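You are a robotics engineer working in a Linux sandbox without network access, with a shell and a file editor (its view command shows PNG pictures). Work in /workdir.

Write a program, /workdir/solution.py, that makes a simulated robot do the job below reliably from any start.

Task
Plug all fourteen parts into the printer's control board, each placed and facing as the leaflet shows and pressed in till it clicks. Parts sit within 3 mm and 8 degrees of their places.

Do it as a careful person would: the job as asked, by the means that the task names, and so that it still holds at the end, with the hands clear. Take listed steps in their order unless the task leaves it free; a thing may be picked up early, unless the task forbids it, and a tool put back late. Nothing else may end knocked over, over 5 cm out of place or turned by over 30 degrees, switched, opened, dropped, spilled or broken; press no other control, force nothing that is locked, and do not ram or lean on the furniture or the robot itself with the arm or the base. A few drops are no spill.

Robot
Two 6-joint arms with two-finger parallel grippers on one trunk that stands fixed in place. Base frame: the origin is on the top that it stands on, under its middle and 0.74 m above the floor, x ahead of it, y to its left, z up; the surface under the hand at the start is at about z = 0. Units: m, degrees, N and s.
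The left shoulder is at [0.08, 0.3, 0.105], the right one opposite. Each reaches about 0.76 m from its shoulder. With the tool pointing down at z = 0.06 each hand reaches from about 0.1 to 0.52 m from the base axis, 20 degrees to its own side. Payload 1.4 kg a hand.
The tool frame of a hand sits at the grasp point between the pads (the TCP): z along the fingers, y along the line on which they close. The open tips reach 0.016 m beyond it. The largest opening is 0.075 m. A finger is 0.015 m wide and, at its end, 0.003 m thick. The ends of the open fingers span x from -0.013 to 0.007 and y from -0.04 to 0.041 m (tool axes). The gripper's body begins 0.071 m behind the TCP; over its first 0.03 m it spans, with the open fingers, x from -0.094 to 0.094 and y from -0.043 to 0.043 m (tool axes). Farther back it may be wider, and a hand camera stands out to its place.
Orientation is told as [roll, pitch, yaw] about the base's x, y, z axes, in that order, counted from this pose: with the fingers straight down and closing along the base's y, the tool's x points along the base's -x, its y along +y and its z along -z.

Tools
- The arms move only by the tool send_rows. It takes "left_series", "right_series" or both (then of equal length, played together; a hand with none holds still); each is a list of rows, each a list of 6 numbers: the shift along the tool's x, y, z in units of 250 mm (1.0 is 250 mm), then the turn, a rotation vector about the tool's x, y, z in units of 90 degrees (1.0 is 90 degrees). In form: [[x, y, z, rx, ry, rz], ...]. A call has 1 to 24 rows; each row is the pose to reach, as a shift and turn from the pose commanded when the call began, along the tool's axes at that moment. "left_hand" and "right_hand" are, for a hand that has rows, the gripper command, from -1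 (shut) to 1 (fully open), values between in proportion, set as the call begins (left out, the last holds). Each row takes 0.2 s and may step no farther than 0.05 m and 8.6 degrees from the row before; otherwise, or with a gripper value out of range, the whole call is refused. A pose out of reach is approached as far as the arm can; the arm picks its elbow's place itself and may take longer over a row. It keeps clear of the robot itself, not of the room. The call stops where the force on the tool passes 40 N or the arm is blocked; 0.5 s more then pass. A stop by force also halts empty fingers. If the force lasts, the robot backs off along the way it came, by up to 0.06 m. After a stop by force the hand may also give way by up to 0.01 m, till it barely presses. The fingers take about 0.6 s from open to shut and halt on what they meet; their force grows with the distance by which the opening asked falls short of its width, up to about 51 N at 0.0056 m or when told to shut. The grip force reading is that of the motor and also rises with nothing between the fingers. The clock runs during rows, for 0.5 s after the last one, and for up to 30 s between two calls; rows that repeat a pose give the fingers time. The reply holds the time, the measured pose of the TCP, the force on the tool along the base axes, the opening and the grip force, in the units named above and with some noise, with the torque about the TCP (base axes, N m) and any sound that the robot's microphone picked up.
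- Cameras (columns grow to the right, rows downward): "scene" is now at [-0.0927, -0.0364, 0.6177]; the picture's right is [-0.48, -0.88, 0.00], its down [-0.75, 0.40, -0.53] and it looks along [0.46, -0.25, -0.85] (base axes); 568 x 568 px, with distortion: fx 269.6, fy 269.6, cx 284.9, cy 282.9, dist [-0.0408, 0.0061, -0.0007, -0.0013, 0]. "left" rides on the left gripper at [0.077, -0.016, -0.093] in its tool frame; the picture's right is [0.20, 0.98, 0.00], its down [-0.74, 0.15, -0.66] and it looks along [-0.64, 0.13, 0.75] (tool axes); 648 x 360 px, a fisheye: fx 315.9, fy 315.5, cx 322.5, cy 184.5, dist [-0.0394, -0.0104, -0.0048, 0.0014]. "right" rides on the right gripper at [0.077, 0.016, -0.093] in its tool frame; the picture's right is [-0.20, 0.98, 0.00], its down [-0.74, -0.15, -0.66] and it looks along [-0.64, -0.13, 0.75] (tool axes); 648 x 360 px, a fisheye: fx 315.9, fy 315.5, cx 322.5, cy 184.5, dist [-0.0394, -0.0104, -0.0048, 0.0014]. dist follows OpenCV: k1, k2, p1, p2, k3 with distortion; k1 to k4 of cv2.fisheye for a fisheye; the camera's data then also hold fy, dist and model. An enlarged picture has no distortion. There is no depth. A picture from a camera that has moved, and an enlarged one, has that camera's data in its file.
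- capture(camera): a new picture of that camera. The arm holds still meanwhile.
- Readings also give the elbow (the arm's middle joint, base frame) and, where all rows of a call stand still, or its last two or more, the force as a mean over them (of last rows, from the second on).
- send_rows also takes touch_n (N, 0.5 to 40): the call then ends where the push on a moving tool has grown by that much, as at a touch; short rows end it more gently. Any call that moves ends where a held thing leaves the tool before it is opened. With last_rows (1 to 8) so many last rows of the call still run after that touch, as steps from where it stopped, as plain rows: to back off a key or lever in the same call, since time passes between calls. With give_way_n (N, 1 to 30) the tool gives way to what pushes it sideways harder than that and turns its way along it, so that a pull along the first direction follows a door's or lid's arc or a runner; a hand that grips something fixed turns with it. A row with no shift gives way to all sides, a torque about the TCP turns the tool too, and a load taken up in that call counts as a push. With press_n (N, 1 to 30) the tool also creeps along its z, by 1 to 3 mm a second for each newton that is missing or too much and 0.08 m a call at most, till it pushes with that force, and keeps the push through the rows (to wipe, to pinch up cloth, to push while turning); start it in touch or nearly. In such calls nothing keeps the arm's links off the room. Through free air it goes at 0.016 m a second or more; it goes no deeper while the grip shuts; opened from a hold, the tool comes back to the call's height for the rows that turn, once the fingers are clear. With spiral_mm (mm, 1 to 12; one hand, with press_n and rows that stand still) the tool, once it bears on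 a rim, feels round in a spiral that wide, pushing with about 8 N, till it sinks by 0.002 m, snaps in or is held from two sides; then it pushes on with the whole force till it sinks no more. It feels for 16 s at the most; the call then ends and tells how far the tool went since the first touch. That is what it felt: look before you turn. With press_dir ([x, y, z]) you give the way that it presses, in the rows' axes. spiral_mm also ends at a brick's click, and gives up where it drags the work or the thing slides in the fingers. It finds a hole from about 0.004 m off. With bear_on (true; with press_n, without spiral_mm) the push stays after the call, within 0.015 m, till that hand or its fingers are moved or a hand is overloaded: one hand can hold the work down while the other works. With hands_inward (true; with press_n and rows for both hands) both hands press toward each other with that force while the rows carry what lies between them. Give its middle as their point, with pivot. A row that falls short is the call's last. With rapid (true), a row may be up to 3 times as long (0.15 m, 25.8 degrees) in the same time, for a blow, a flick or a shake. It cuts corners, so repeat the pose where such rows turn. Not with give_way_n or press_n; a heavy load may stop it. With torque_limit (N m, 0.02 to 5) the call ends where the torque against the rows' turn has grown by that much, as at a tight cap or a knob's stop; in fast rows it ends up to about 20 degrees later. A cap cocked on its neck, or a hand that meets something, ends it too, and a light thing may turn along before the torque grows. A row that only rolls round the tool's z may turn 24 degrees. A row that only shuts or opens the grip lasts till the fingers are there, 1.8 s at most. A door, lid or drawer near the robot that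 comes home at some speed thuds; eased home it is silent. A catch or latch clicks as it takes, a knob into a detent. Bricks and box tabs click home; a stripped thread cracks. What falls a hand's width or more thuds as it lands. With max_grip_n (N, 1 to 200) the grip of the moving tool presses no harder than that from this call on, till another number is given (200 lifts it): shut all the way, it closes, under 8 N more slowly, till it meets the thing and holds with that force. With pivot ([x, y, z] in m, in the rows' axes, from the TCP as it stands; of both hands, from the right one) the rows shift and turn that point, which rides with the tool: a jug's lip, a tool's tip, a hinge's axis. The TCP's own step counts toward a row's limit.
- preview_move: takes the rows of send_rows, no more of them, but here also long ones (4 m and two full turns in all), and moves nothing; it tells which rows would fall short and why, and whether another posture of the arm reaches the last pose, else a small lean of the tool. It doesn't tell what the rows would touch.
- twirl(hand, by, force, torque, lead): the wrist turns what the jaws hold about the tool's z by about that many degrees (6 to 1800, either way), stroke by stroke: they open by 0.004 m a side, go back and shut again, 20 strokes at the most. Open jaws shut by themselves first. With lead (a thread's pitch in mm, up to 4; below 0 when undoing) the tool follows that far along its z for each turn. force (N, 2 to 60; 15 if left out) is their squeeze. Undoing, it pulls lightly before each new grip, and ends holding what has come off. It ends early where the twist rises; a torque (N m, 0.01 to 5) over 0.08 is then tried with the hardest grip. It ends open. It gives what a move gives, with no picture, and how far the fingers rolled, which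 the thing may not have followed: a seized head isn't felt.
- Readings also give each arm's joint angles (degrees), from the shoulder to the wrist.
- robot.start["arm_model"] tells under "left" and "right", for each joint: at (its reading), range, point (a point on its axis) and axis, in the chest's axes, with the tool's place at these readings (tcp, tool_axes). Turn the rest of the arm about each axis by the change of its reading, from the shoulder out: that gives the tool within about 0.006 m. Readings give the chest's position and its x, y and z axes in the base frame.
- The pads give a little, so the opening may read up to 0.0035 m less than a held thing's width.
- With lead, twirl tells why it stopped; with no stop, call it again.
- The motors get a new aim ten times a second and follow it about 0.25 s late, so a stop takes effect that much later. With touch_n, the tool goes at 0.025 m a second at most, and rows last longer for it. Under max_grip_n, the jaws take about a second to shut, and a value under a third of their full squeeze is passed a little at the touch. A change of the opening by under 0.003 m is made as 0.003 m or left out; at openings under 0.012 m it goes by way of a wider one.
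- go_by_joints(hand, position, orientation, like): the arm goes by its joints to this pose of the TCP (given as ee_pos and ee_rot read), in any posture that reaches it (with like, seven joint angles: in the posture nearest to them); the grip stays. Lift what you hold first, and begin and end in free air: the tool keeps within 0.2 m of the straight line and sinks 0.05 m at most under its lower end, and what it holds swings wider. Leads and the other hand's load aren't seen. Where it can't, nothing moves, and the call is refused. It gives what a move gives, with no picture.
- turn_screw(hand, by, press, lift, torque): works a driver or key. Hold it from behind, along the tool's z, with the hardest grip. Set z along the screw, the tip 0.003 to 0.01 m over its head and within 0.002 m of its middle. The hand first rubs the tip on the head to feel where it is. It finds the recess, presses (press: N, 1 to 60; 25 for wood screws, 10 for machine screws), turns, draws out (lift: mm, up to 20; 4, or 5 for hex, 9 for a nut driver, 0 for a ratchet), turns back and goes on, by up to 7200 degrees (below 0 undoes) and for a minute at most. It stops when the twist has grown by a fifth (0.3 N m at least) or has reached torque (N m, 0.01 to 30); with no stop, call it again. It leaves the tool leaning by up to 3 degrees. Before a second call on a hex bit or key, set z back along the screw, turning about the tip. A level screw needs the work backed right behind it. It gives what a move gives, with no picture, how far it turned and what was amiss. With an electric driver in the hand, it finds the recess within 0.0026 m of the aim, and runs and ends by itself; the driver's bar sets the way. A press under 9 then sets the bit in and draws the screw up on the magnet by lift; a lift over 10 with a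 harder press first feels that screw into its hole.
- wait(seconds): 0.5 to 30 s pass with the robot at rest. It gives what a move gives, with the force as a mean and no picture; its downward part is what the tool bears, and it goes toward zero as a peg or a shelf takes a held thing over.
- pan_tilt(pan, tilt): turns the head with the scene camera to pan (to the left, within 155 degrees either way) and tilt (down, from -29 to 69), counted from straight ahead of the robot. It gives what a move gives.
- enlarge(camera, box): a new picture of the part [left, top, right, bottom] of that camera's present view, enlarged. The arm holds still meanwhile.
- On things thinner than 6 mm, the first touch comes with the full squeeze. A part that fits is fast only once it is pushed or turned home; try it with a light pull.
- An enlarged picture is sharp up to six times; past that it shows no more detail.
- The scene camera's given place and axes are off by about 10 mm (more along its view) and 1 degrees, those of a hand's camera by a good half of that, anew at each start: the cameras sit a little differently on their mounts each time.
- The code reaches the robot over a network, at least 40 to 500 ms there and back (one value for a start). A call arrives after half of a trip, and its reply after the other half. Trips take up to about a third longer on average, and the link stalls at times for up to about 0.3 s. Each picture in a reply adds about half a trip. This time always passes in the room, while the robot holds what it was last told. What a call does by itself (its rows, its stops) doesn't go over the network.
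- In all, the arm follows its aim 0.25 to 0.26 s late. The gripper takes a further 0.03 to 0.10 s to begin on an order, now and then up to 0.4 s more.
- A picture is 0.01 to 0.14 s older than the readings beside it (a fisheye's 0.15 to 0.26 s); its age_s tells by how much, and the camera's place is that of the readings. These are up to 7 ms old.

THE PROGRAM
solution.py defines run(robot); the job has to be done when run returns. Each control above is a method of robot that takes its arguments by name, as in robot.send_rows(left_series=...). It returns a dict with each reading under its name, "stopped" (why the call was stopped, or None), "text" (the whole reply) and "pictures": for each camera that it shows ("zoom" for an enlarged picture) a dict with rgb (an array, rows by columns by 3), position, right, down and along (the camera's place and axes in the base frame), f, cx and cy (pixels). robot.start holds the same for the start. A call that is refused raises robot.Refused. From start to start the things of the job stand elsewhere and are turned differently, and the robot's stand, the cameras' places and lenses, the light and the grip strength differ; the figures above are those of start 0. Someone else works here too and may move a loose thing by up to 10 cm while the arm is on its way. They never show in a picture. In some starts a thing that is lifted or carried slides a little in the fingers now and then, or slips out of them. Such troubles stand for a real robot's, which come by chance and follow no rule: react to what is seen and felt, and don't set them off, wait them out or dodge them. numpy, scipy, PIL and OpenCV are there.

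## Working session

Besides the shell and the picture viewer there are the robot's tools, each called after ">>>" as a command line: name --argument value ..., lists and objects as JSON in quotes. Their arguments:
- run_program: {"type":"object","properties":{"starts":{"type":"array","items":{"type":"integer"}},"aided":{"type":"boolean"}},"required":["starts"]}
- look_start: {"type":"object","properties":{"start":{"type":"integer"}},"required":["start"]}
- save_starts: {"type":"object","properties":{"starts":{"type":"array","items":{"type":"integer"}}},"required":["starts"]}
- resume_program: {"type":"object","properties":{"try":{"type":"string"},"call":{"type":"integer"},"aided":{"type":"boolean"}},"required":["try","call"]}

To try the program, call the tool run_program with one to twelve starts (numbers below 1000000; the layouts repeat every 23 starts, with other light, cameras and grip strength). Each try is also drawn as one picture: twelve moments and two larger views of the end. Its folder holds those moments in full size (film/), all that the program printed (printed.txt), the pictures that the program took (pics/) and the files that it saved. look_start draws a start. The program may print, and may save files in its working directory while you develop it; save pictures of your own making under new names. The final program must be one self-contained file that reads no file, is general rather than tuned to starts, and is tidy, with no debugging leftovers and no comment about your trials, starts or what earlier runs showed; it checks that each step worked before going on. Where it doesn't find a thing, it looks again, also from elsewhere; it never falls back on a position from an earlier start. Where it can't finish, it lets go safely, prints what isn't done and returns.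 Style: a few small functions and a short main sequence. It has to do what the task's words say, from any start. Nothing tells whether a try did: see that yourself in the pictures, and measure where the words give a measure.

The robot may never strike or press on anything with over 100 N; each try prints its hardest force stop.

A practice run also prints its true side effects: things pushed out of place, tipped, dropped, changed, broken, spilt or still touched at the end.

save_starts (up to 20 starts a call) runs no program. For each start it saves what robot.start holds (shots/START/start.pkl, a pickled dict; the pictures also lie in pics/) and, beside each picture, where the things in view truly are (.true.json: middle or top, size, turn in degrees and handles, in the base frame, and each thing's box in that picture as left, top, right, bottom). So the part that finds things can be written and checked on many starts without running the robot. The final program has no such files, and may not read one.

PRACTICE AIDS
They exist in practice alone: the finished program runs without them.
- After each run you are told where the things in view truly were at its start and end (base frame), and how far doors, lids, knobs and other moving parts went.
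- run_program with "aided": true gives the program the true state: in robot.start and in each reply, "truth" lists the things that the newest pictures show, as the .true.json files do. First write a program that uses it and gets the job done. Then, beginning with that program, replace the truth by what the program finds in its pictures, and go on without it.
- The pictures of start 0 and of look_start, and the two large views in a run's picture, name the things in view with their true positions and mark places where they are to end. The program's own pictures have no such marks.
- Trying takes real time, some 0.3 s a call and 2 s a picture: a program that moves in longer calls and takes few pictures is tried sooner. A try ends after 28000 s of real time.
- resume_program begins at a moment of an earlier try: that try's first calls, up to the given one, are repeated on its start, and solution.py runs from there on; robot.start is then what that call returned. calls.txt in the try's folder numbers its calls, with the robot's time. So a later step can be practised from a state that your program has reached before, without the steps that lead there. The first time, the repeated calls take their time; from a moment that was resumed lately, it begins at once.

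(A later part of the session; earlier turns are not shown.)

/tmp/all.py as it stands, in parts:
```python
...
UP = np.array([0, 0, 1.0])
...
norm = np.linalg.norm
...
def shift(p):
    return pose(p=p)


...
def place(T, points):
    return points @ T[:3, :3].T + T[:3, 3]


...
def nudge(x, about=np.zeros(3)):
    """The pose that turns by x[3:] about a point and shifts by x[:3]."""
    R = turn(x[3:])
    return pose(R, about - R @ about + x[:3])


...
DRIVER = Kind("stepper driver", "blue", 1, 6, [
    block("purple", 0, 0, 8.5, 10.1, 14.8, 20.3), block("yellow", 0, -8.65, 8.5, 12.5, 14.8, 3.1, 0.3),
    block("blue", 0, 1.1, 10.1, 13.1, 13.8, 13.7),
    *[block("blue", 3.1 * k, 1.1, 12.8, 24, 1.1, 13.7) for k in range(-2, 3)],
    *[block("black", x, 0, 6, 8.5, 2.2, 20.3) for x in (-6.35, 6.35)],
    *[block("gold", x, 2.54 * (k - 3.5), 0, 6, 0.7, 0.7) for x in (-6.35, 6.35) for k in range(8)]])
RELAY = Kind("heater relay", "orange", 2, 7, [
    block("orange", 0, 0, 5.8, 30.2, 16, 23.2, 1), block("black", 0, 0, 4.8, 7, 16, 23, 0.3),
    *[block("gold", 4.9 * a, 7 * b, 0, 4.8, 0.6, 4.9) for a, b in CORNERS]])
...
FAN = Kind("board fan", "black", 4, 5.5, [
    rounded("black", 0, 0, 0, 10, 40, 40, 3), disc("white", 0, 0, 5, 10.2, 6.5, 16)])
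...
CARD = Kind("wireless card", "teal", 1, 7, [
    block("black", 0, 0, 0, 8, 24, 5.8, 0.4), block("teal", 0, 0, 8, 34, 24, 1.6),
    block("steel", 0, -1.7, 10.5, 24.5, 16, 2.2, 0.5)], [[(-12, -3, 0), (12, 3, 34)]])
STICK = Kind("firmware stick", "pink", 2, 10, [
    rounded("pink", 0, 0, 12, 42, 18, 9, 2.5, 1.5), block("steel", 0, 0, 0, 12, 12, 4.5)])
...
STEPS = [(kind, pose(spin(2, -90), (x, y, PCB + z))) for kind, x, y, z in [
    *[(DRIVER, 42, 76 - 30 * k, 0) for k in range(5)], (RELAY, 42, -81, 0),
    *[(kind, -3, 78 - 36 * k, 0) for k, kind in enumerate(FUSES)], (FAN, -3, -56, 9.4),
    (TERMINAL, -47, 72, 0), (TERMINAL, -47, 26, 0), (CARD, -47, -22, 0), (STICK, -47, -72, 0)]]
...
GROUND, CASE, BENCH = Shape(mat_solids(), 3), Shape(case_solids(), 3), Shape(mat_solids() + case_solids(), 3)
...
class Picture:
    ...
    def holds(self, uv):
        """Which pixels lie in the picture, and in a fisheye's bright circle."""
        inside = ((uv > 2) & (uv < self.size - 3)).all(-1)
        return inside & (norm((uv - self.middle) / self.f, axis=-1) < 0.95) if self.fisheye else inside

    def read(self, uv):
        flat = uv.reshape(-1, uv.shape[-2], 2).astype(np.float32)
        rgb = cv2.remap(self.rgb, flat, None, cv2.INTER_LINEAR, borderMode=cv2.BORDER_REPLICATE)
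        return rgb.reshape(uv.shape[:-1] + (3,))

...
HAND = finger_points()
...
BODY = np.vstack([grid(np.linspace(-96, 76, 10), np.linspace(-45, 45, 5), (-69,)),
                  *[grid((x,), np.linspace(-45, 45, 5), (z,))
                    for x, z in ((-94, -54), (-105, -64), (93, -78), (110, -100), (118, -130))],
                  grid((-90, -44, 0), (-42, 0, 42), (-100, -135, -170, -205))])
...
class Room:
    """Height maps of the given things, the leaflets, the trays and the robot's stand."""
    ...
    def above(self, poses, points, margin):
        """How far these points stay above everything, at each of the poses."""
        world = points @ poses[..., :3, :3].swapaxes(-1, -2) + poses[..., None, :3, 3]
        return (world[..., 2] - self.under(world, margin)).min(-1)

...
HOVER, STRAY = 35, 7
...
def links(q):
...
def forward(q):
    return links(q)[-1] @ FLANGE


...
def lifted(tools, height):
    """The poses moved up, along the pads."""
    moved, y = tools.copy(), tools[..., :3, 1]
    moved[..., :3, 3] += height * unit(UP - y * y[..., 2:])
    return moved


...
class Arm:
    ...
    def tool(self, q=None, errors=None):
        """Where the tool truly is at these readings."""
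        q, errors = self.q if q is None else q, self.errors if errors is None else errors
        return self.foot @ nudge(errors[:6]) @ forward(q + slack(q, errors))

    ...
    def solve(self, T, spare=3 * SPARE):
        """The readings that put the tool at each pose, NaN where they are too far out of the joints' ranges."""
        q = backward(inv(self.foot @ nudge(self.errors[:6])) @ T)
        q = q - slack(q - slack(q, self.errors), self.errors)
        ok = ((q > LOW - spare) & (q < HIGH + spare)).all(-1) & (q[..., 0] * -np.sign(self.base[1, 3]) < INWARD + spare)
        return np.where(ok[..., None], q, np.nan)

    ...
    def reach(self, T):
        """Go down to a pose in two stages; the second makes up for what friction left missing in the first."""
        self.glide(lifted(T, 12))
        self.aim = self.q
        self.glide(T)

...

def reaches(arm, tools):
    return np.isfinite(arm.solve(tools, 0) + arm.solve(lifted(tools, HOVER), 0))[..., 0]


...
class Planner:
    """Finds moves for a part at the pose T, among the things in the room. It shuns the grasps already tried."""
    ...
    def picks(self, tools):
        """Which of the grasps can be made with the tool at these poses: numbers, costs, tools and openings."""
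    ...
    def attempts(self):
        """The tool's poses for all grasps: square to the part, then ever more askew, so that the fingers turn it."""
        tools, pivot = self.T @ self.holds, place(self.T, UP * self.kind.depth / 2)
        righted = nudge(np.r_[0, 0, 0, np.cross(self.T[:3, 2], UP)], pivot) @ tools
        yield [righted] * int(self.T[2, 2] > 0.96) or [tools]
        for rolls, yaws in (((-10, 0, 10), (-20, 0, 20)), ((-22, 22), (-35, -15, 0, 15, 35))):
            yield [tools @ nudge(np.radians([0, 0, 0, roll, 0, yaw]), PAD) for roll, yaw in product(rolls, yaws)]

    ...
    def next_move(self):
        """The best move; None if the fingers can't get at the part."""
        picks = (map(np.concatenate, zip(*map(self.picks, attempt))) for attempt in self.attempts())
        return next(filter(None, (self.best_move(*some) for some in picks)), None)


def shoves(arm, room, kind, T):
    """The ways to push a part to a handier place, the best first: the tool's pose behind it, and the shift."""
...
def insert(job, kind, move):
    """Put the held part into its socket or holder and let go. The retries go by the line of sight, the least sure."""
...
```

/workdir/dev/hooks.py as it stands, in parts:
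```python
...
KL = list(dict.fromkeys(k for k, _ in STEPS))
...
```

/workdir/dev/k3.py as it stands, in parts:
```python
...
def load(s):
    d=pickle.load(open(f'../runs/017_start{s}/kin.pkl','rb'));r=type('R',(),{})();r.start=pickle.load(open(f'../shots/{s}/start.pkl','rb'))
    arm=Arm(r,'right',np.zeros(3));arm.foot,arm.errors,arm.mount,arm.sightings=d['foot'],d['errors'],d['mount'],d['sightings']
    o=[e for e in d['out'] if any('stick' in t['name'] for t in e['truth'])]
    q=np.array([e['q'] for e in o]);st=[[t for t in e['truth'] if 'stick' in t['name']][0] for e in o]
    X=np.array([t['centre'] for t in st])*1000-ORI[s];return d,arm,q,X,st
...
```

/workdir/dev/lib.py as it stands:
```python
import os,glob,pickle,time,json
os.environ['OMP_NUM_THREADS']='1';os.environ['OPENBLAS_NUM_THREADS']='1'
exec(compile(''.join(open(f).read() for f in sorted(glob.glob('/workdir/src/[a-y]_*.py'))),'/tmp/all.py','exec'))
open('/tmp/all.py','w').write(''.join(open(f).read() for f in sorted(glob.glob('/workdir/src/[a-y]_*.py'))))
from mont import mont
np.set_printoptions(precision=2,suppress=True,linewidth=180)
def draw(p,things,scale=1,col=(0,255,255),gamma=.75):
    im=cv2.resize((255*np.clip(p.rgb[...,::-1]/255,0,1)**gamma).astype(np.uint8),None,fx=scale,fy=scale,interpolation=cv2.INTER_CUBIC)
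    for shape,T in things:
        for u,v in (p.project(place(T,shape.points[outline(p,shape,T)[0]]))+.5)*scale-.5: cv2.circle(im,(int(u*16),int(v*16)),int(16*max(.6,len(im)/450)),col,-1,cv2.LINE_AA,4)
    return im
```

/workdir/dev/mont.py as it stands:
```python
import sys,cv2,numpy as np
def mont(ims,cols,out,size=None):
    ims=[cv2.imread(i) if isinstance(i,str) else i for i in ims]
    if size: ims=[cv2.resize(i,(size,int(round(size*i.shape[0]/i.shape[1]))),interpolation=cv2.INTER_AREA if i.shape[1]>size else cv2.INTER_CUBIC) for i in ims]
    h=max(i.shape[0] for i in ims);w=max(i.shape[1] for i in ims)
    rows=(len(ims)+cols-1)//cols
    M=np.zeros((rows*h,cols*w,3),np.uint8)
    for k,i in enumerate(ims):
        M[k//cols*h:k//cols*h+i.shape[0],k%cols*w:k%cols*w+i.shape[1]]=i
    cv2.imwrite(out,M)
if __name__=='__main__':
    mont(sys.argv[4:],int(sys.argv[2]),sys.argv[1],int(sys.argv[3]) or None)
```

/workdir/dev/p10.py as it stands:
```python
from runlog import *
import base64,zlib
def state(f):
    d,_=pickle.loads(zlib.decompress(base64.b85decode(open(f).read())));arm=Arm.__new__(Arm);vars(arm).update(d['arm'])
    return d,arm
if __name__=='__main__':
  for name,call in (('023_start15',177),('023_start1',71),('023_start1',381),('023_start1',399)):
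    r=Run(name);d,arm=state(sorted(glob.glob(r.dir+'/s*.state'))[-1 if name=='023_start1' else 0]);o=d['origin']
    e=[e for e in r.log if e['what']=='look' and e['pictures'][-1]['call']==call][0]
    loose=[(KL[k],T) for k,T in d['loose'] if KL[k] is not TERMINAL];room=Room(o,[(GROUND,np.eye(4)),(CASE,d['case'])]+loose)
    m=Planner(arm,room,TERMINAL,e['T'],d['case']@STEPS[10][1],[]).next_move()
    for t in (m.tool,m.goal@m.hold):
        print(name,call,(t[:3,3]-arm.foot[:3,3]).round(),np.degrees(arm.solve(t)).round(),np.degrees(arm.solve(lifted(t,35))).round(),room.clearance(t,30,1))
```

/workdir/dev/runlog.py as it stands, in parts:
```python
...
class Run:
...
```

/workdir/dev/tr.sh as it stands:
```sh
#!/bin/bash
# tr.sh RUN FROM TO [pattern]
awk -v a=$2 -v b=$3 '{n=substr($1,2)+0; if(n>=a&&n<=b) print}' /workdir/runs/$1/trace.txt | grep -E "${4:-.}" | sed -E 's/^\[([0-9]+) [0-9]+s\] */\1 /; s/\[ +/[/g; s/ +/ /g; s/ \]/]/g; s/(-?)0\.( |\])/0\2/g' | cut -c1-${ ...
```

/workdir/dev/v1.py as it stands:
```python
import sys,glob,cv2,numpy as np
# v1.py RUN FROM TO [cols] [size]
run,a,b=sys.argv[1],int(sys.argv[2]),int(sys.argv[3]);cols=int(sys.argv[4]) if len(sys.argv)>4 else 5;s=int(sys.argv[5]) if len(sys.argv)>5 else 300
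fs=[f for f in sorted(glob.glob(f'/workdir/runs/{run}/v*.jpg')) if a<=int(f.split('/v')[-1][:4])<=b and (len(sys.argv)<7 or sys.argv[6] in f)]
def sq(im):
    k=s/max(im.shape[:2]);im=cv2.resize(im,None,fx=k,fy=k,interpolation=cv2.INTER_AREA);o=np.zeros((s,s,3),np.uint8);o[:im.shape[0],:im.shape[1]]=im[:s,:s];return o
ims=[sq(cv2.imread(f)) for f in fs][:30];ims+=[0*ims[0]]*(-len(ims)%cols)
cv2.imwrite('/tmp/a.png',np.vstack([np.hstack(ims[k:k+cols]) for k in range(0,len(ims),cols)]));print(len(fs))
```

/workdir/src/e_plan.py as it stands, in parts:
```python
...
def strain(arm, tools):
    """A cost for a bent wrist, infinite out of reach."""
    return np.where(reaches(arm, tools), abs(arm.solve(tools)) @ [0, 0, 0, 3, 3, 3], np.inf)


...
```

```bash
cd /workdir; cat > /tmp/e.py <<'EOF'
import sys; sys.path.insert(0,'/workdir/dev'); from sub import *
sub(E, '''    """A cost for a bent wrist, infinite out of reach."""
    return np.where(reaches(arm, tools), abs(arm.solve(tools)) @ [0, 0, 0, 3, 3, 3], np.inf)
''', '''    """A cost for a wrist that is bent or close to the arm's own foot, infinite out of reach."""
    q = arm.solve(tools)
    close = np.maximum(170 - norm(links(q)[3][..., :2, 3], axis=-1), 0)
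    return np.where(reaches(arm, tools), abs(q) @ [0, 0, 0, 3, 3, 3] + 2 * close, np.inf)
''')
EOF
python3 /tmp/e.py; cat > dev/p11.py <<'EOF'
# replay logged looks through the planner, simulating the chain of moves with a mock oracle
from p10 import *
def rw(q): return norm(links(q)[3][...,:2,3],axis=-1)
def chain(arm,room,kind,T,seat):
    out=[];tried=[]
    for n in range(6):
        m=Planner(arm,room,kind,T,seat,tried).next_move()
        if m is None: return out+['NONE']
        tried.append(m.tool)
        out.append(('P' if m.plugs else 'U' if m.goal[2,2]>.9 else 'L')+'%d/%d'%(rw(arm.solve(m.tool)),rw(arm.solve(m.goal@m.hold)))+str(place(m.goal,kind.centre)[:2].round().astype(int).tolist()).replace(' ','')*(not m.plugs))
        if m.plugs: return out
        c=place(m.goal,kind.centre);T=nudge(np.r_[0,0,0,np.cross(m.goal[:3,:3]@np.rint(m.goal[2,:3]),UP)],c)@m.goal
        for _ in range(2): T=nudge(np.r_[0,0,0,np.cross(T[:3,:3]@np.rint(T[2,:3]),UP)],c)@T
        if not m.goes_in: T=shift(-UP*room.above(T,kind.points,-1))@T
    return out
if __name__=='__main__':
  import sys
  for name in sys.argv[1:]:
    r=Run(name);fs=sorted(glob.glob(r.dir+'/s*.state'),key=lambda f:int(f.split('/s')[-1][:-6]))
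    for n,f in enumerate(fs[:14]):
        call=int(f.split('/s')[-1][:-6]);d,arm=state(f);o=d['origin'];kind,seat=STEPS[n]
        if kind in (FAN,CARD,STICK): continue
        arm.can_visit=lambda tool,*a: rw(arm.solve(tool))>140 and norm((tool[:3,3]+o)[:2])>170
        e=[e for e in r.log if e['what']=='look' and e['pictures'][-1]['call']>call][0]
        loose=[(KL[k],T) for k,T in d['loose'] if KL[k] is not kind or norm(T[:3,3]-e['T'][:3,3])>25]
        room=Room(o,[(GROUND,np.eye(4)),(CASE,d['case'])]+loose+[(KL[k],d['case']@T) for k,T in d['seated']])
        print(name,kind.name[:8],*chain(arm,room,kind,e['T'],d['case']@seat),flush=True)
EOF
cd dev; python3 p11.py 032_start18 032_start6
```

```text
032_start18 stepper  L385/323[-145,-240] U156/372[-64,-220] P348/295
032_start18 stepper  L414/304[-45,260] U165/372[-64,-220] P348/295
032_start18 stepper  P295/255
032_start18 stepper  L393/312[-25,260] U204/168[-24,260] P261/301
032_start18 stepper  U386/170[-64,301] P273/309
032_start18 heater r L360/337[-25,260] U168/354[-24,259] P322/322
032_start18 red fuse U194/355[-45,260] P309/219
032_start18 blue fus L412/285[-65,280] U375/175[16,220] P310/212
032_start18 yellow f U383/175[16,220] P310/209
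032_start18 terminal U185/372[-65,280] P287/213
032_start18 terminal L203/295[-65,280] U372/244[-45,260] P254/213
032_start6 stepper  L388/271[-45,260] U357/186[-144,-220] P302/297
032_start6 stepper  L328/336[-145,-240] U170/363[-64,-219] P342/296
032_start6 stepper  L321/271[-45,260] U357/186[-144,-220] P302/297
032_start6 stepper  L361/271[-45,260] U357/186[-144,-220] P302/301
032_start6 stepper  L380/281[-45,260] U357/186[-144,-220] P302/308
032_start6 heater r U316/376[-63,-219] P342/321
032_start6 red fuse L429/289[-45,260] U362/193[16,220] P315/223
032_start6 blue fus L442/282[-45,260] U362/193[16,220] P315/213
032_start6 yellow f L344/345[-65,-220] U366/193[16,220] P315/210
032_start6 terminal U350/181[-165,-241] P298/212
032_start6 terminal U226/229[-145,-220] P253/210
```

```bash
cd /workdir; for s in 17 6; do echo "-- $s"; grep -E "plan|HITCH|=====" runs/032_start$s/trace.txt | sed -E 's/^\[([0-9]+) [0-9]+s\] */\1 /; s/\[ +/[/g; s/ +/ /g; s/ \]/]/g; s/plan [0-9]s right //; s/pad.*open [0-9.]+//' | awk '/=====/{if(n>4)print buf; buf=$0; n=0; next}{buf=buf"\n"$0; n++}END{if(n>4)print buf}' | cut -c1-130; done; W=230 dev/tr.sh 032_start17 535 560
```

```text
-- 17
498 ===== heater relay 6
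517 LAY y lean 0 0  to [-54.3 229.3 16.] q [15. 34. -8. 63. -2. 12.]
543 UP y lean 40 45  to [-185.1 259.7 0.5] q [77. 34. 11. 69. -35. -54.]
555 HITCH stopped in row 3 (right hand): the force on the tool passed its limit at 49 N (the readings are from after the stop) (ha
583 UP y lean 40 45  to [-185.1 259.7 0.5] q [77. 34. 11. 69. -35. -54.]
609 PLUG y lean 0 0  to [42.3 -81. 23.5] q [77. 12. 23. 54. -2. -1.]
988 ===== terminal block 11
1003 LAY x lean 8 0  to [-140.3 248.1 7.1] q [52. 4. 33. 51. -9. 16.]
1034 LAY x lean 5 5  to [-140.3 248.1 7.1] q [66. 17. 20. 57. -1. 3.]
1065 LAY z lean 0 0  to [-58.4 233.4 15.1] q [76. 6. 33. 50. -2. -75.]
1091 UP x lean 40 45  to [-65.4 240.1 8.5] q [78. 35. 8. 71. -34. -53.]
1117 PLUG x lean 0 0  to [-46.2 72.8 23.5] q [61. 8. 27. 55. -2. -108.]
-- 6
60 ===== stepper driver 1
88 LAY y lean 0 0  to [-36.5 248.5 15.4] q [9. 29. 2. 63. -3. -43.]
126 LAY y lean 0 0  to [-59. 270.4 15.4] q [49. 11. 26. 56. -3. 4.]
165 LAY y lean 0 0  to [-161.9 311.6 7.4] q [57. 11. 26. 56. -3. -5.]
204 LAY y lean 2 0  to [-161.9 311.6 7.4] q [79. 9. 29. 54. -2. 2.]
242 LAY y lean 30 25  to [-141.9 -231.6 6.9] q [82. -15. 56. 23. -7. 5.]
281 LAY y lean 0 0  to [-141.9 -231.6 7.4] q [-75. 15. 23. 55. -3. -2.]
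312 LAY y lean 25 20  to [-56.5 -228.5 14.9] q [-75. -8. 49. 28. -4. -2.]
338 UP y lean 45 40  to [-65.2 -220.2 8.6] q [-67. -14. 61. 4. 13. -19.]
363 PLUG x lean 0 0  to [42.7 75.9 23.5] q [-61. 18. 14. 62. -3. -4.]
391 ===== stepper driver 2
411 LAY y lean 0 0  to [-141.9 -231.6 7.4] q [-10. 16. 20. 58. -3. -96.]
451 LAY y lean 0 0  to [-141.9 -231.6 7.4] q [-75. 15. 23. 55. -3. -2.]
482 LAY y lean 25 20  to [-56.5 -228.5 14.9] q [-75. -8. 49. 28. -3. -3.]
508 UP y lean 45 40  to [-65.2 -220.2 8.6] q [-67. -14. 61. 4. 12. -18.]
533 PLUG x lean 0 0  to [43.3 46.2 23.5] q [-60. 18. 14. 61. -3. -3.]
1350 ===== terminal block 11
1382 HITCH the part isn't there
1398 HITCH the part isn't there
1424 LAY x lean 5 5  to [-38.4 253.4 15.1] q [80. -10. 50. 55. -7. -76.]
1449 UP x lean 40 45  to [-25.7 240.2 9.] q [81. 28. 20. 67. -37. -45.]
1474 PLUG x lean 0 0  to [-45.9 71.8 23.5] q [55. -1. 36. 58. -3. -113.]
1501 ===== terminal block 12
1565 plan NONE
1598 UP x lean 40 45  to [-145.7 -219.8 1.] q [-104. 31. 19. 77. 22. 27.]
1624 PLUG x lean 0 0  to [-45.9 25.8 23.5] q [-83. 1. 37. 56. -3. 113.]
1676 HITCH the part doesn't go in
1701 PLUG y lean 0 0  to [-45.9 25.9 23.5] q [-79. 12. 23. 58. -3. 27.]
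539 look heater relay odds 1822 per 2.4 at [-65.8 236.3 16.] moved [-0.8 -3.7 0] up [1.0, -0.0, 0.0] turned 0 rested [0.1 0.4 -0.9] lead 1560 in 2
540 fingers 38 -> 38.0 miss [1.5 1.3 -0.5] shift [1.1 1. 0.8] F [-0.2, -2.1, -1.3]
541 not free [69. 13. 14. 60 -22. -10] [72. -27. 69. 3. -10 5.] : row 22 (row 22: arm meet robot's body; short by 0.003 m and 0.0 degrees; another posture of arm reaches last pose)
543 plan 2s right UP y lean 40 45 pad [-0.4 0 10.9] width 23.2 open 37.2 to [-185.1 259.7 0.5] q [77. 34. 11. 69. -35. -54.]
549 fingers 0 -> 22.1 miss [-0.6 -1. 2.8] shift [0.1 0.3 0.1] F [-0.3, 2.6, 0.8]
555 text: ["stopped in row 3 (right hand): the force on the tool passed its limit at 49 N (the readings are from after the stop) (hand on the robot's body); the commanded pose is now the measured one"]
555 HITCH stopped in row 3 (right hand): the force on the tool passed its limit at 49 N (the readings are from after the stop) (hand on the robot's body); the commanded pose is now the measured one
```

```bash
cd /workdir/dev; sed -n '549,560p' ../runs/032_start17/calls.txt; cat > /tmp/p.py <<'EOF'
import sys; sys.path.insert(0,'/workdir/dev')
from p10 import *
exec(open('/workdir/old/src_v032/e_plan.py').read())
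r=Run('032_start17');d,arm=state(r.dir+'/s498.state');o=d['origin'];print(o)
e=[e for e in r.log if e['what']=='look' and e['pictures'][-1]['call']==539][0]
arm.can_visit=lambda tool,*a: norm(links(arm.solve(tool))[3][:2,3])>136
loose=[(KL[k],T) for k,T in d['loose'] if KL[k] is not RELAY]
room=Room(o,[(GROUND,np.eye(4)),(CASE,d['case'])]+loose+[(KL[k],d['case']@T) for k,T in d['seated']])
m=Planner(arm,room,RELAY,e['T'],d['case']@STEPS[5][1],[]).next_move()
t=m.goal@m.hold;print(m.goal[:3,3],np.degrees(arm.solve(t)).round());print(shift(o)@t)
for h in (0,35):
    P=place(lifted(t,h),np.vstack([BODY,HAND[:,:3]]))+o;k=norm(P[:,:2],axis=1).argsort()[:3];print(h,P[k].round(),np.vstack([BODY,HAND[:,:3]])[k])
print([ (arm.base@L)[:3,3].round() for L in links(arm.solve(t))])
EOF
python3 /tmp/p.py; ls ../runs/032_start17/film | head -20
```

```text
549 1295.3 s send_rows
550 1298.0 s send_rows
551 1298.6 s preview_move
552 1304.4 s send_rows
553 1309.5 s send_rows
554 1312.4 s send_rows
555 1314.0 s send_rows
556 1314.5 s preview_move
557 1320.3 s send_rows
558 1325.2 s send_rows
559 1328.0 s send_rows
560 1330.3 s send_rows
[ 305.34 -294.24    0.  ]
[-145.15  259.74    0.45] [ 74. -21.  66.   0. -11.   6.]
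[[ -0.35  -0.87   0.35 156.95]
 [ -0.61   0.5    0.61 -40.1 ]
 [ -0.71   0.    -0.71  19.03]
 [  0.     0.     0.     1.  ]]
0 [[ 94. -60.  68.]
 [100. -48.  82.]
 [ 87. -71.  55.]] [[ -0.44  45.   -69.  ]
 [-19.56  45.   -69.  ]
 [ 18.67  45.   -69.  ]]
35 [[ 94. -60. 103.]
 [100. -48. 117.]
 [ 87. -71.  90.]] [[ -0.44  45.   -69.  ]
 [-19.56  45.   -69.  ]
 [ 18.67  45.   -69.  ]]
[array([  60., -300.,    0.]), array([  66., -281.,  105.]), array([  39., -373.,  351.]), array([ 100., -165.,  222.]), array([ 115., -115.,  170.]), array([ 115., -115.,  170.])]
00_0s.png
01_72s.png
02_147s.png
03_301s.png
04_583s.png
05_809s.png
06_1118s.png
07_1351s.png
08_1859s.png
09_2538s.png
10_2815s.png
11_3175s.png
```

```bash
cd /workdir; cat > /tmp/e.py <<'EOF'
import sys; sys.path.insert(0,'/workdir/dev'); from sub import *
sub(E, '''def reaches(arm, tools):
    return np.isfinite(arm.solve(tools, 0) + arm.solve(lifted(tools, HOVER), 0))[..., 0]
''', '''def outreach(q):
    """How far the wrist is from the axis of the arm's foot, which the hand must not meet."""
    return norm(links(q)[3][..., :2, 3], axis=-1)


def reaches(arm, tools):
    q = arm.solve(tools, 0)
    return np.isfinite(q + arm.solve(lifted(tools, HOVER), 0))[..., 0] & (outreach(q) > 140)
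''')
sub(E, '''    """A cost for a wrist that is bent or close to the arm's own foot, infinite out of reach."""
    q = arm.solve(tools)
    close = np.maximum(170 - norm(links(q)[3][..., :2, 3], axis=-1), 0)
    return np.where(reaches(arm, tools), abs(q) @ [0, 0, 0, 3, 3, 3] + 2 * close, np.inf)
''', '''    """A cost for a wrist that is bent or drawn in, infinite out of reach."""
    q = arm.solve(tools)
    return np.where(reaches(arm, tools), abs(q) @ [0, 0, 0, 3, 3, 3] + 2 * np.maximum(170 - outreach(q), 0), np.inf)
''')
EOF
python3 /tmp/e.py; W=170 dev/tr.sh 032_start17 1020 1066 "not free|short" | cut -c1-140; cat > /tmp/p.py <<'EOF'
import sys; sys.path.insert(0,'/workdir/dev')
from lib import *
import re
rows=[]
for f in glob.glob('/workdir/runs/03[02]_*/trace.txt'):
    for l in open(f):
        m=re.search(r'not free \[(.*?)\] \[(.*?)\] : row ([\d, ]+) \(row (\d+)',l)
        if m and int(m[4])>=20:
            q=np.radians([float(x) for x in m[2].split()]);T=shift((60,-300,0))@forward(q)
            rows.append((round(float(outreach(q))),*np.degrees(q).round().astype(int).tolist(),*T[:3,3].round().astype(int).tolist()))
rows=sorted(set(rows));print(len(rows),sum(r[0]<=140 for r in rows))
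for r in rows:
    if r[0]>140: print(r[0],r[1:7],r[7:],end=' | ')
EOF
python3 /tmp/p.py
```

```text
1029 not free [52. 16. 14. 79. 6. 107.] [72. -28. 70 2. -11. 6.] : row 22 (row 22: arm meet robot's body; short by 0.021 m and 0.0 degrees; 
1060 not free [53. 16. 13. 79. 6. 107.] [73. -27. 70 3. -13. 8.] : row 22 (row 22: arm meet robot's body; short by 0.009 m and 0.0 degrees; 
74 49
143 (63, -23, 63, 15, -10, 12) (189, -91, 16) | 143 (64, -23, 63, 15, -11, 13) (187, -89, 16) | 144 (-25, -25, 60, 61, -7, -64) (125, -396, 22) | 151 (-88, -22, 60, 70, 34, -108) (121, -389, 18) | 154 (78, -23, 57, 55, 1, -44) (113, -182, 19) | 159 (-123, -11, 66, 61, 28, 34) (125, -384, 26) | 175 (-111, -7, 63, 61, 23, 48) (130, -382, 20) | 183 (-83, -18, 46, 85, 4, 108) (125, -396, 71) | 203 (88, -8, 51, 58, -7, -34) (109, -179, 18) | 210 (-58, -8, 48, 54, -3, -106) (125, -501, 17) | 218 (63, -7, 45, 50, 0, 50) (120, -108, 22) | 222 (-65, -4, 47, 73, -7, 77) (125, -386, 30) | 223 (49, -5, 45, 85, -23, -104) (212, -284, 78) | 227 (-102, 7, 53, 65, 22, 32) (127, -386, 26) | 233 (-97, 7, 51, 70, 15, 55) (128, -383, 29) | 233 (24, 0, 46, 74, 18, 59) (119, -178, 55) | 235 (60, -2, 43, 64, -9, 60) (125, -164, 23) | 243 (-89, 8, 48, 66, 17, 24) (127, -388, 25) | 261 (33, 6, 40, 76, 15, 54) (118, -170, 56) | 272 (-83, 15, 42, 73, 11, 31) (125, -386, 33) | 276 (72, 12, 39, 73, -21, 64) (120, -189, 20) | 278 (72, 12, 38, 73, -21, 64) (122, -184, 20) | 280 (-80, 16, 40, 72, 14, 12) (126, -392, 32) | 294 (50, 15, 34, 73, 22, -64) (136, -169, 19) | 312 (-89, 19, 30, 71, 12, 25) (116, -460, 27) | 
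```

```bash
cd /workdir; sed -i 's/(outreach(q) > 140)/(outreach(q) > 145)/' src/e_plan.py; W=170 dev/tr.sh 032_start15 335 440 "look|plan|HITCH|shove|not free|=====" | cut -c1-170; echo; W=150 dev/tr.sh 032_start3 860 1050 "look|plan|HITCH|hand|board|dip|wiggle|press"
```

```text
355 ===== stepper driver 4
364 look stepper driver odds 1090 per 2.3 at [148.6 -151.9 15.5] moved [-0.1 -0.1 0] up [1.0, -0.0, -0.0] turned 0 rested [0.4 -0.3 -0.9] lead 1001 in 2
365 plan NONE
366 HITCH the fingers can't get at the part
383 look stepper driver odds 1095 per 2.3 at [149.9 -151.7 15.5] moved [1.3 0.2 0] up [1.0, -0.0, -0.0] turned 1 rested [1. 0.1 -1.6] lead 1123 in 2
384 plan NONE
385 HITCH the fingers can't get at the part
403 look stepper driver odds 1053 per 2.2 at [150.1 -151.1 15.5] moved [1.7 1.5 0.3] up [1.0, -0.0, -0.0] turned 4 rested [1. 0.2 -1.6] lead 1115 in 2
404 plan NONE
405 HITCH the fingers can't get at the part
422 look stepper driver odds 1073 per 2.2 at [149.6 -152.8 15.5] moved [-0.3 -1.1 0] up [1.0, -0.0, -0.0] turned 0 rested [0.4 -0.9 -1.5] lead 992 in 2
428 plan 2s right LAY y lean 5 5 pad [-1.7 0 8.8] width 20.4 open 34.4 to [-56.5 -228.5 15.4] q [-27. 34. -8. 59. 2. -44.]

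876 look yellow fuse odds 641 per 2.2 at [-145.7 116. 2.7] moved [-0.7 -4. 0] up [-0.0, 1.0, 0.0] turned 0 rested [0 0.1 -0.1] lead 779 in 2
879 plan 0s right UP x lean 45 40 pad [0 4.9 14.4] width 19.0 open 33.0 to [14.7 170 9.9] q [90 -25. 67. 5. -19. 23.]
890 in hand [-2.6 0.1 -1.3 0.1 3.7 -0.1] odds 301 per 2.3
890 board [0.4 0.4 0.1 0 0.1 0] 0.46 0.46 case [0.7 1. 0.1]
896 dip miss [-0.1 0 -1.7]
898 wiggle 2.5 [0.4 -0.2 4.6] -> [-1. 0.7 3.4] turn [0.2 -0.2 0.2]
902 in hand [-2.6 0.1 -1.1 0.1 3.2 -0.1] odds 317 per 2.4
902 board [0.8 0.4 0.2 0 0.1 -0.1] 0.50 0.50 case [0.7 1. 0.1]
908 dip miss [0.2 1.5 1.5]
910 wiggle 2.5 [-0.1 1.7 5.3] -> [-0.1 1.1 2.8] turn [0.4 -0.2 0.2]
914 in hand [-2.6 0.1 -1.3 0.1 3.7 -0.2] odds 305 per 2.3
914 board [-0.4 1. 0.2 0 0.1 0.1] 0.52 0.52 case [0.7 1. 0.1]
920 dip miss [0.2 -1. -1.7]
922 wiggle 2.5 [-0.2 -0.7 4.5] -> [-0.1 -0.9 2.9] turn [-0.1 -0.2 0]
925 HITCH the part doesn't go in
949 look yellow fuse odds 621 per 2.3 at [-143. 122.4 3.9] moved [2.6 6.4 1.2] up [-0.0, 0.99, 0.15] turned 9 rested [0 0 0] lead 729 in 2
952 plan 0s right UP x lean 31 40 pad [0 3.1 12.] width 19.0 open 33.0 to [14.4 170 10] q [83. -13. 53. 19. -11. 21.]
963 in hand [-3.3 0.5 -1.6 0.3 -8.6 0.2] odds 439 per 2.5
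963 board [0.1 0.7 0.1 0 0.1 0] 0.49 0.49 case [0.3 0.2 0]
969 dip miss [-0.7 1.4 7.]
971 wiggle 2.5 [-0.5 1.4 13.2] -> [-1.6 2.3 11.] turn [0.4 0.3 0.4]
972 wiggle 3.5 [-1.6 2.3 11.] -> [-2.8 2. 9.5] turn [0.2 1.1 0.2]
973 wiggle 4.5 [-2.8 2. 9.5] -> [-5.1 4.8 8.5] turn [-0.7 1.1 1.2]
977 in hand [-2.1 0.2 -0.9 0.3 1.1 -0.1] odds 386 per 2.5
977 board [1. 0.8 0.3 0.1 0.1 -0.1] 0.49 0.49 case [0.3 0.2 0]
983 dip miss [1.2 1.3 1.2]
985 wiggle 2.5 [1.8 2.5 7.] -> [0.7 2.4 4.1] turn [0.8 -0.5 0.2]
986 wiggle 3.5 [0.7 2.4 4.1] -> [1.2 2.1 4.1] turn [0.9 -0.6 0.1]
987 wiggle 4.5 [1.2 2.1 4.1] -> [0.6 2.6 4.1] turn [0.7 -0.4 -0.1]
991 in hand [-2.4 0.8 -2.4 0.5 -6.5 0] odds 442 per 2.5
991 board [0.4 0.8 0 0 0.1 0] 0.50 0.50 case [0.3 0.2 0]
995 dip miss [0.5 0.9 4.7]
997 wiggle 2.5 [0 1.2 11.2] -> [-0.3 0.7 9.6] turn [0.3 0.1 -0.2]
998 wiggle 3.5 [-0.3 0.7 9.6] -> [-1.4 1.7 10.1] turn [0 0 0.3]
999 wiggle 4.5 [-1.4 1.7 10.1] -> [-2.2 5. 10.1] turn [0 0 0.7]
1002 HITCH the part doesn't go in
1027 look yellow fuse odds 651 per 2.2 at [-141.4 125.2 2.7] moved [1.6 2.8 -1.2] up [-0.0, 1.0, 0.0] turned 9 rested [-0.1 0 -1.3] lead 690 in 2
1033 plan 1s right LAY x lean 0 0 pad [0 3. 12.4] width 19.0 open 33.0 to [-142.6 189.1 2.7] q [76. 15. 22. 52. 1. 16.]
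```

```bash
cd /workdir; cat > /tmp/p.py <<'EOF'
import re,glob
out=[]
for f in sorted(glob.glob('/workdir/runs/0[23][25]_*/trace.txt')):
    hold=False;cur=None
    for l in open(f):
        if 'plan' in l: hold=bool(re.search(r' UP .* to \[.* (9\.9|10\. ?)\]',l))
        if not hold: continue
        if 'dip miss' in l: cur=[]
        m=re.search(r'wiggle.*?\[(.*?)\] -> \[(.*?)\]',l)
        if m: cur.append((float(m[1].split()[2]),float(m[2].split()[2])))
        if cur is not None and ('in hand' in l or 'HITCH' in l or 'fingers' in l):
            out.append(('ok' if 'fingers' in l else 'no',cur[0][0] if cur else None,cur[-1][1] if cur else None));cur=None
print(len(out),'no wiggle ok',sum(o[1] is None and o[0]=='ok' for o in out),'no wiggle no',sum(o[1] is None and o[0]=='no' for o in out))
print([o[1:] for o in out if o[0]=='ok' and o[1] is not None]);print([o[1:] for o in out if o[0]=='no' and o[1] is not None])
EOF
python3 /tmp/p.py; W=170 dev/tr.sh 032_start15 120 190 "look|plan|HITCH" | cut -c1-170; cd dev; python3 v1.py 032_start15 356 364 2 320 look
```

```text
45 no wiggle ok 24 no wiggle no 0
[(4.5, 1.1), (4.3, 0.3), (4.3, -1.1), (5.1, -0.9), (5.0, -0.9), (5.2, 0.1), (3.9, 1.2), (5.1, 0.5), (3.7, 0.4), (4.3, -0.6), (4.4, -0.2), (4.7, 0.3), (6.9, 0.8), (4.7, 1.3)]
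[(6.5, 5.0), (4.6, 3.4), (5.3, 2.8), (4.5, 2.9), (13.2, 8.5), (7.0, 4.1), (11.2, 10.1)]
123 look stepper driver odds 760 per 2.0 at [-67. -221.6 20] moved [-2.6 -1. -0.5] up [-0.0, -0.0, 1.0] turned 5 rested [0 -0.2 -0.8] lead 1168 in 2
125 plan 1s right PLUG x lean 0 0 pad [0 -3. 17.] width 14.8 open 28.8 to [43. 75.7 23.5] q [-72. 12. 21. 55. -2. 64.]
161 look stepper driver odds 1056 per 2.3 at [148.6 -151.8 15.5] moved [0.5 1. 0.3] up [1.0, -0.0, -0.0] turned 2 rested [-0.1 0.1 0.4] lead 1011 in 2
162 plan NONE
163 HITCH the fingers can't get at the part
179 look stepper driver odds 904 per 2.0 at [-52.2 290.1 15.5] moved [-2.6 1.9 0.1] up [1.0, -0.0, 0.0] turned 2 rested [0 0.2 -0.3] lead 677 in 2
185 plan 2s right LAY y lean 0 0 pad [-2. 0 9.] width 20.4 open 34.4 to [-39. 269.6 15.4] q [60 15. 20 53. 0 -3.]
2
```

View /tmp/a.png

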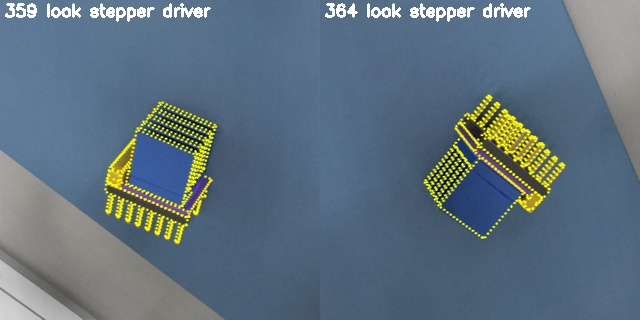

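```bash
cd /workdir/dev; cat > /tmp/p.py <<'EOF'
import sys; sys.path.insert(0,'/workdir/dev')
from p10 import *
r=Run('032_start15');d,arm=state(r.dir+'/s355.state');o=d['origin'];print(o)
e=[e for e in r.log if e['what']=='look' and e['pictures'][-1]['call']==364][0];T=e['T'];kind=DRIVER
arm.can_visit=lambda tool,*a: True
loose=[(KL[k],X) for k,X in d['loose'] if norm(X[:3,3]-T[:3,3])>25]
print([(k.name[:6],X[:2,3].round()) for k,X in loose if norm(X[:3,3]-T[:3,3])<130]);print(T)
room=Room(o,[(GROUND,np.eye(4)),(CASE,d['case'])]+loose+[(KL[k],d['case']@X) for k,X in d['seated']])
P=Planner(arm,room,kind,T,d['case']@STEPS[3][1],[])
tools=T@P.holds;k=np.nonzero(tools[:,2,2]<-0.7)[0];print(len(k));k=k[reaches(arm,tools[k])];print('reach',len(k))
pts=lambda k:HAND[:,:3]+np.multiply.outer(np.multiply.outer(P.widths[k],HAND[:,3]),(0,.5,0))
f=room.above(tools[k],pts(k),1);b=room.above(tools[k],BODY,15)-3
for ax in range(3):
    m=abs(P.holds[k,ax,1])>.9
    if m.any(): print('xyz'[ax],m.sum(),'fingers ok',(f[m]>.3).sum(),'body ok',(b[m]>.3).sum(),'both',((f>.3)&(b>.3))[m].sum(),'best body',b[m&(f>.3)].max(initial=-99))
for a in P.attempts(): print([len(P.picks(t)[0]) for t in a])
print(len(shoves(arm,room,kind,T)))
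EOF
python3 /tmp/p.py; python3 - <<'EOF'
import json,glob
for s in (15,17,3):
    t=json.load(open(f'/workdir/shots/{s}/pics/000_scene.true.json'))
    t=t if isinstance(t,list) else t.get('things',t)
    for x in t:
        if 'leaflet' in str(x) or 'case' in str(x): print(s,{k:v for k,v in x.items() if k!='box'})
EOF
```

```text
[ 249.89 -347.2    -0.  ]
[('heater', array([154., -66.]))]
[[  -0.     -0.32   -0.95  159.94]
 [   0.      0.95   -0.32 -148.09]
 [   1.     -0.     -0.     15.45]
 [   0.      0.      0.      1.  ]]
2470
reach 745
y 673 fingers ok 354 body ok 315 both 176 best body 54.835421304112685
z 72 fingers ok 10 body ok 71 both 10 best body 55.87632855572511
[186]
[292, 92, 68, 352, 186, 171, 333, 126, 145]
[140, 28, 7, 0, 0, 154, 92, 83, 50, 71]
2624
17 {'name': 'control board case', 'centre': [0.308, -0.3, 0.023], 'size': [0.216, 0.152, 0.029], 'yaw': -90.0, 'tilt': 0, 'foot_top_z': [0.008, 0.037]}
3 {'name': 'site model leaflet', 'centre': [0.572, -0.375, 0.133], 'size': [0.42, 0.193, 0.265], 'yaw': -90.0, 'tilt': 0, 'foot_top_z': [0.0, 0.265]}
```

```bash
cd /workdir/dev; grep gather ../runs/032_start15/trace.txt | head -6 | sed -E 's/(term|firm|wire|heat|yell|blue|red)\[[^]]*\] ?//g' | cut -c1-200; cat > /tmp/p.py <<'EOF'
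import sys; sys.path.insert(0,'/workdir/dev')
from p10 import *
r=Run('032_start15')
for c in (61,152,355):
  for f in glob.glob(r.dir+'/s*.state'):
    if abs(int(f.split('/s')[-1][:-6])-c)<12:
        d,arm=state(f);print(f[-10:],[place(X,DRIVER.centre).round().tolist() for k,X in d['loose'] if KL[k] is DRIVER])
EOF
python3 /tmp/p.py; python3 v1.py 032_start15 50 62 3 420 survey
```

```text
[52 86s] gather 56s step[148,-153] step[148,-153] step[-50,288] step[100,290] step[107,61] 
[170 343s] gather 13s step[148,-152] step[-50,288] step[103,290] step[152,120] 
[373 753s] gather 11s step[148,-152] step[148,-152] 
[393 799s] gather 15s step[148,-153] step[148,-153] 
[413 845s] gather 12s step[148,-152] step[100,290] 
[875 1781s] gather 7s 
/s58.state [[148.0, -153.0, 15.0], [148.0, -153.0, 15.0], [-50.0, 288.0, 15.0], [100.0, 290.0, 19.0], [107.0, 61.0, 16.0]]
s152.state [[148.0, -153.0, 15.0], [148.0, -153.0, 15.0], [-50.0, 288.0, 15.0], [100.0, 290.0, 19.0]]
s355.state [[149.0, -152.0, 15.0], [148.0, -153.0, 15.0]]
3
```

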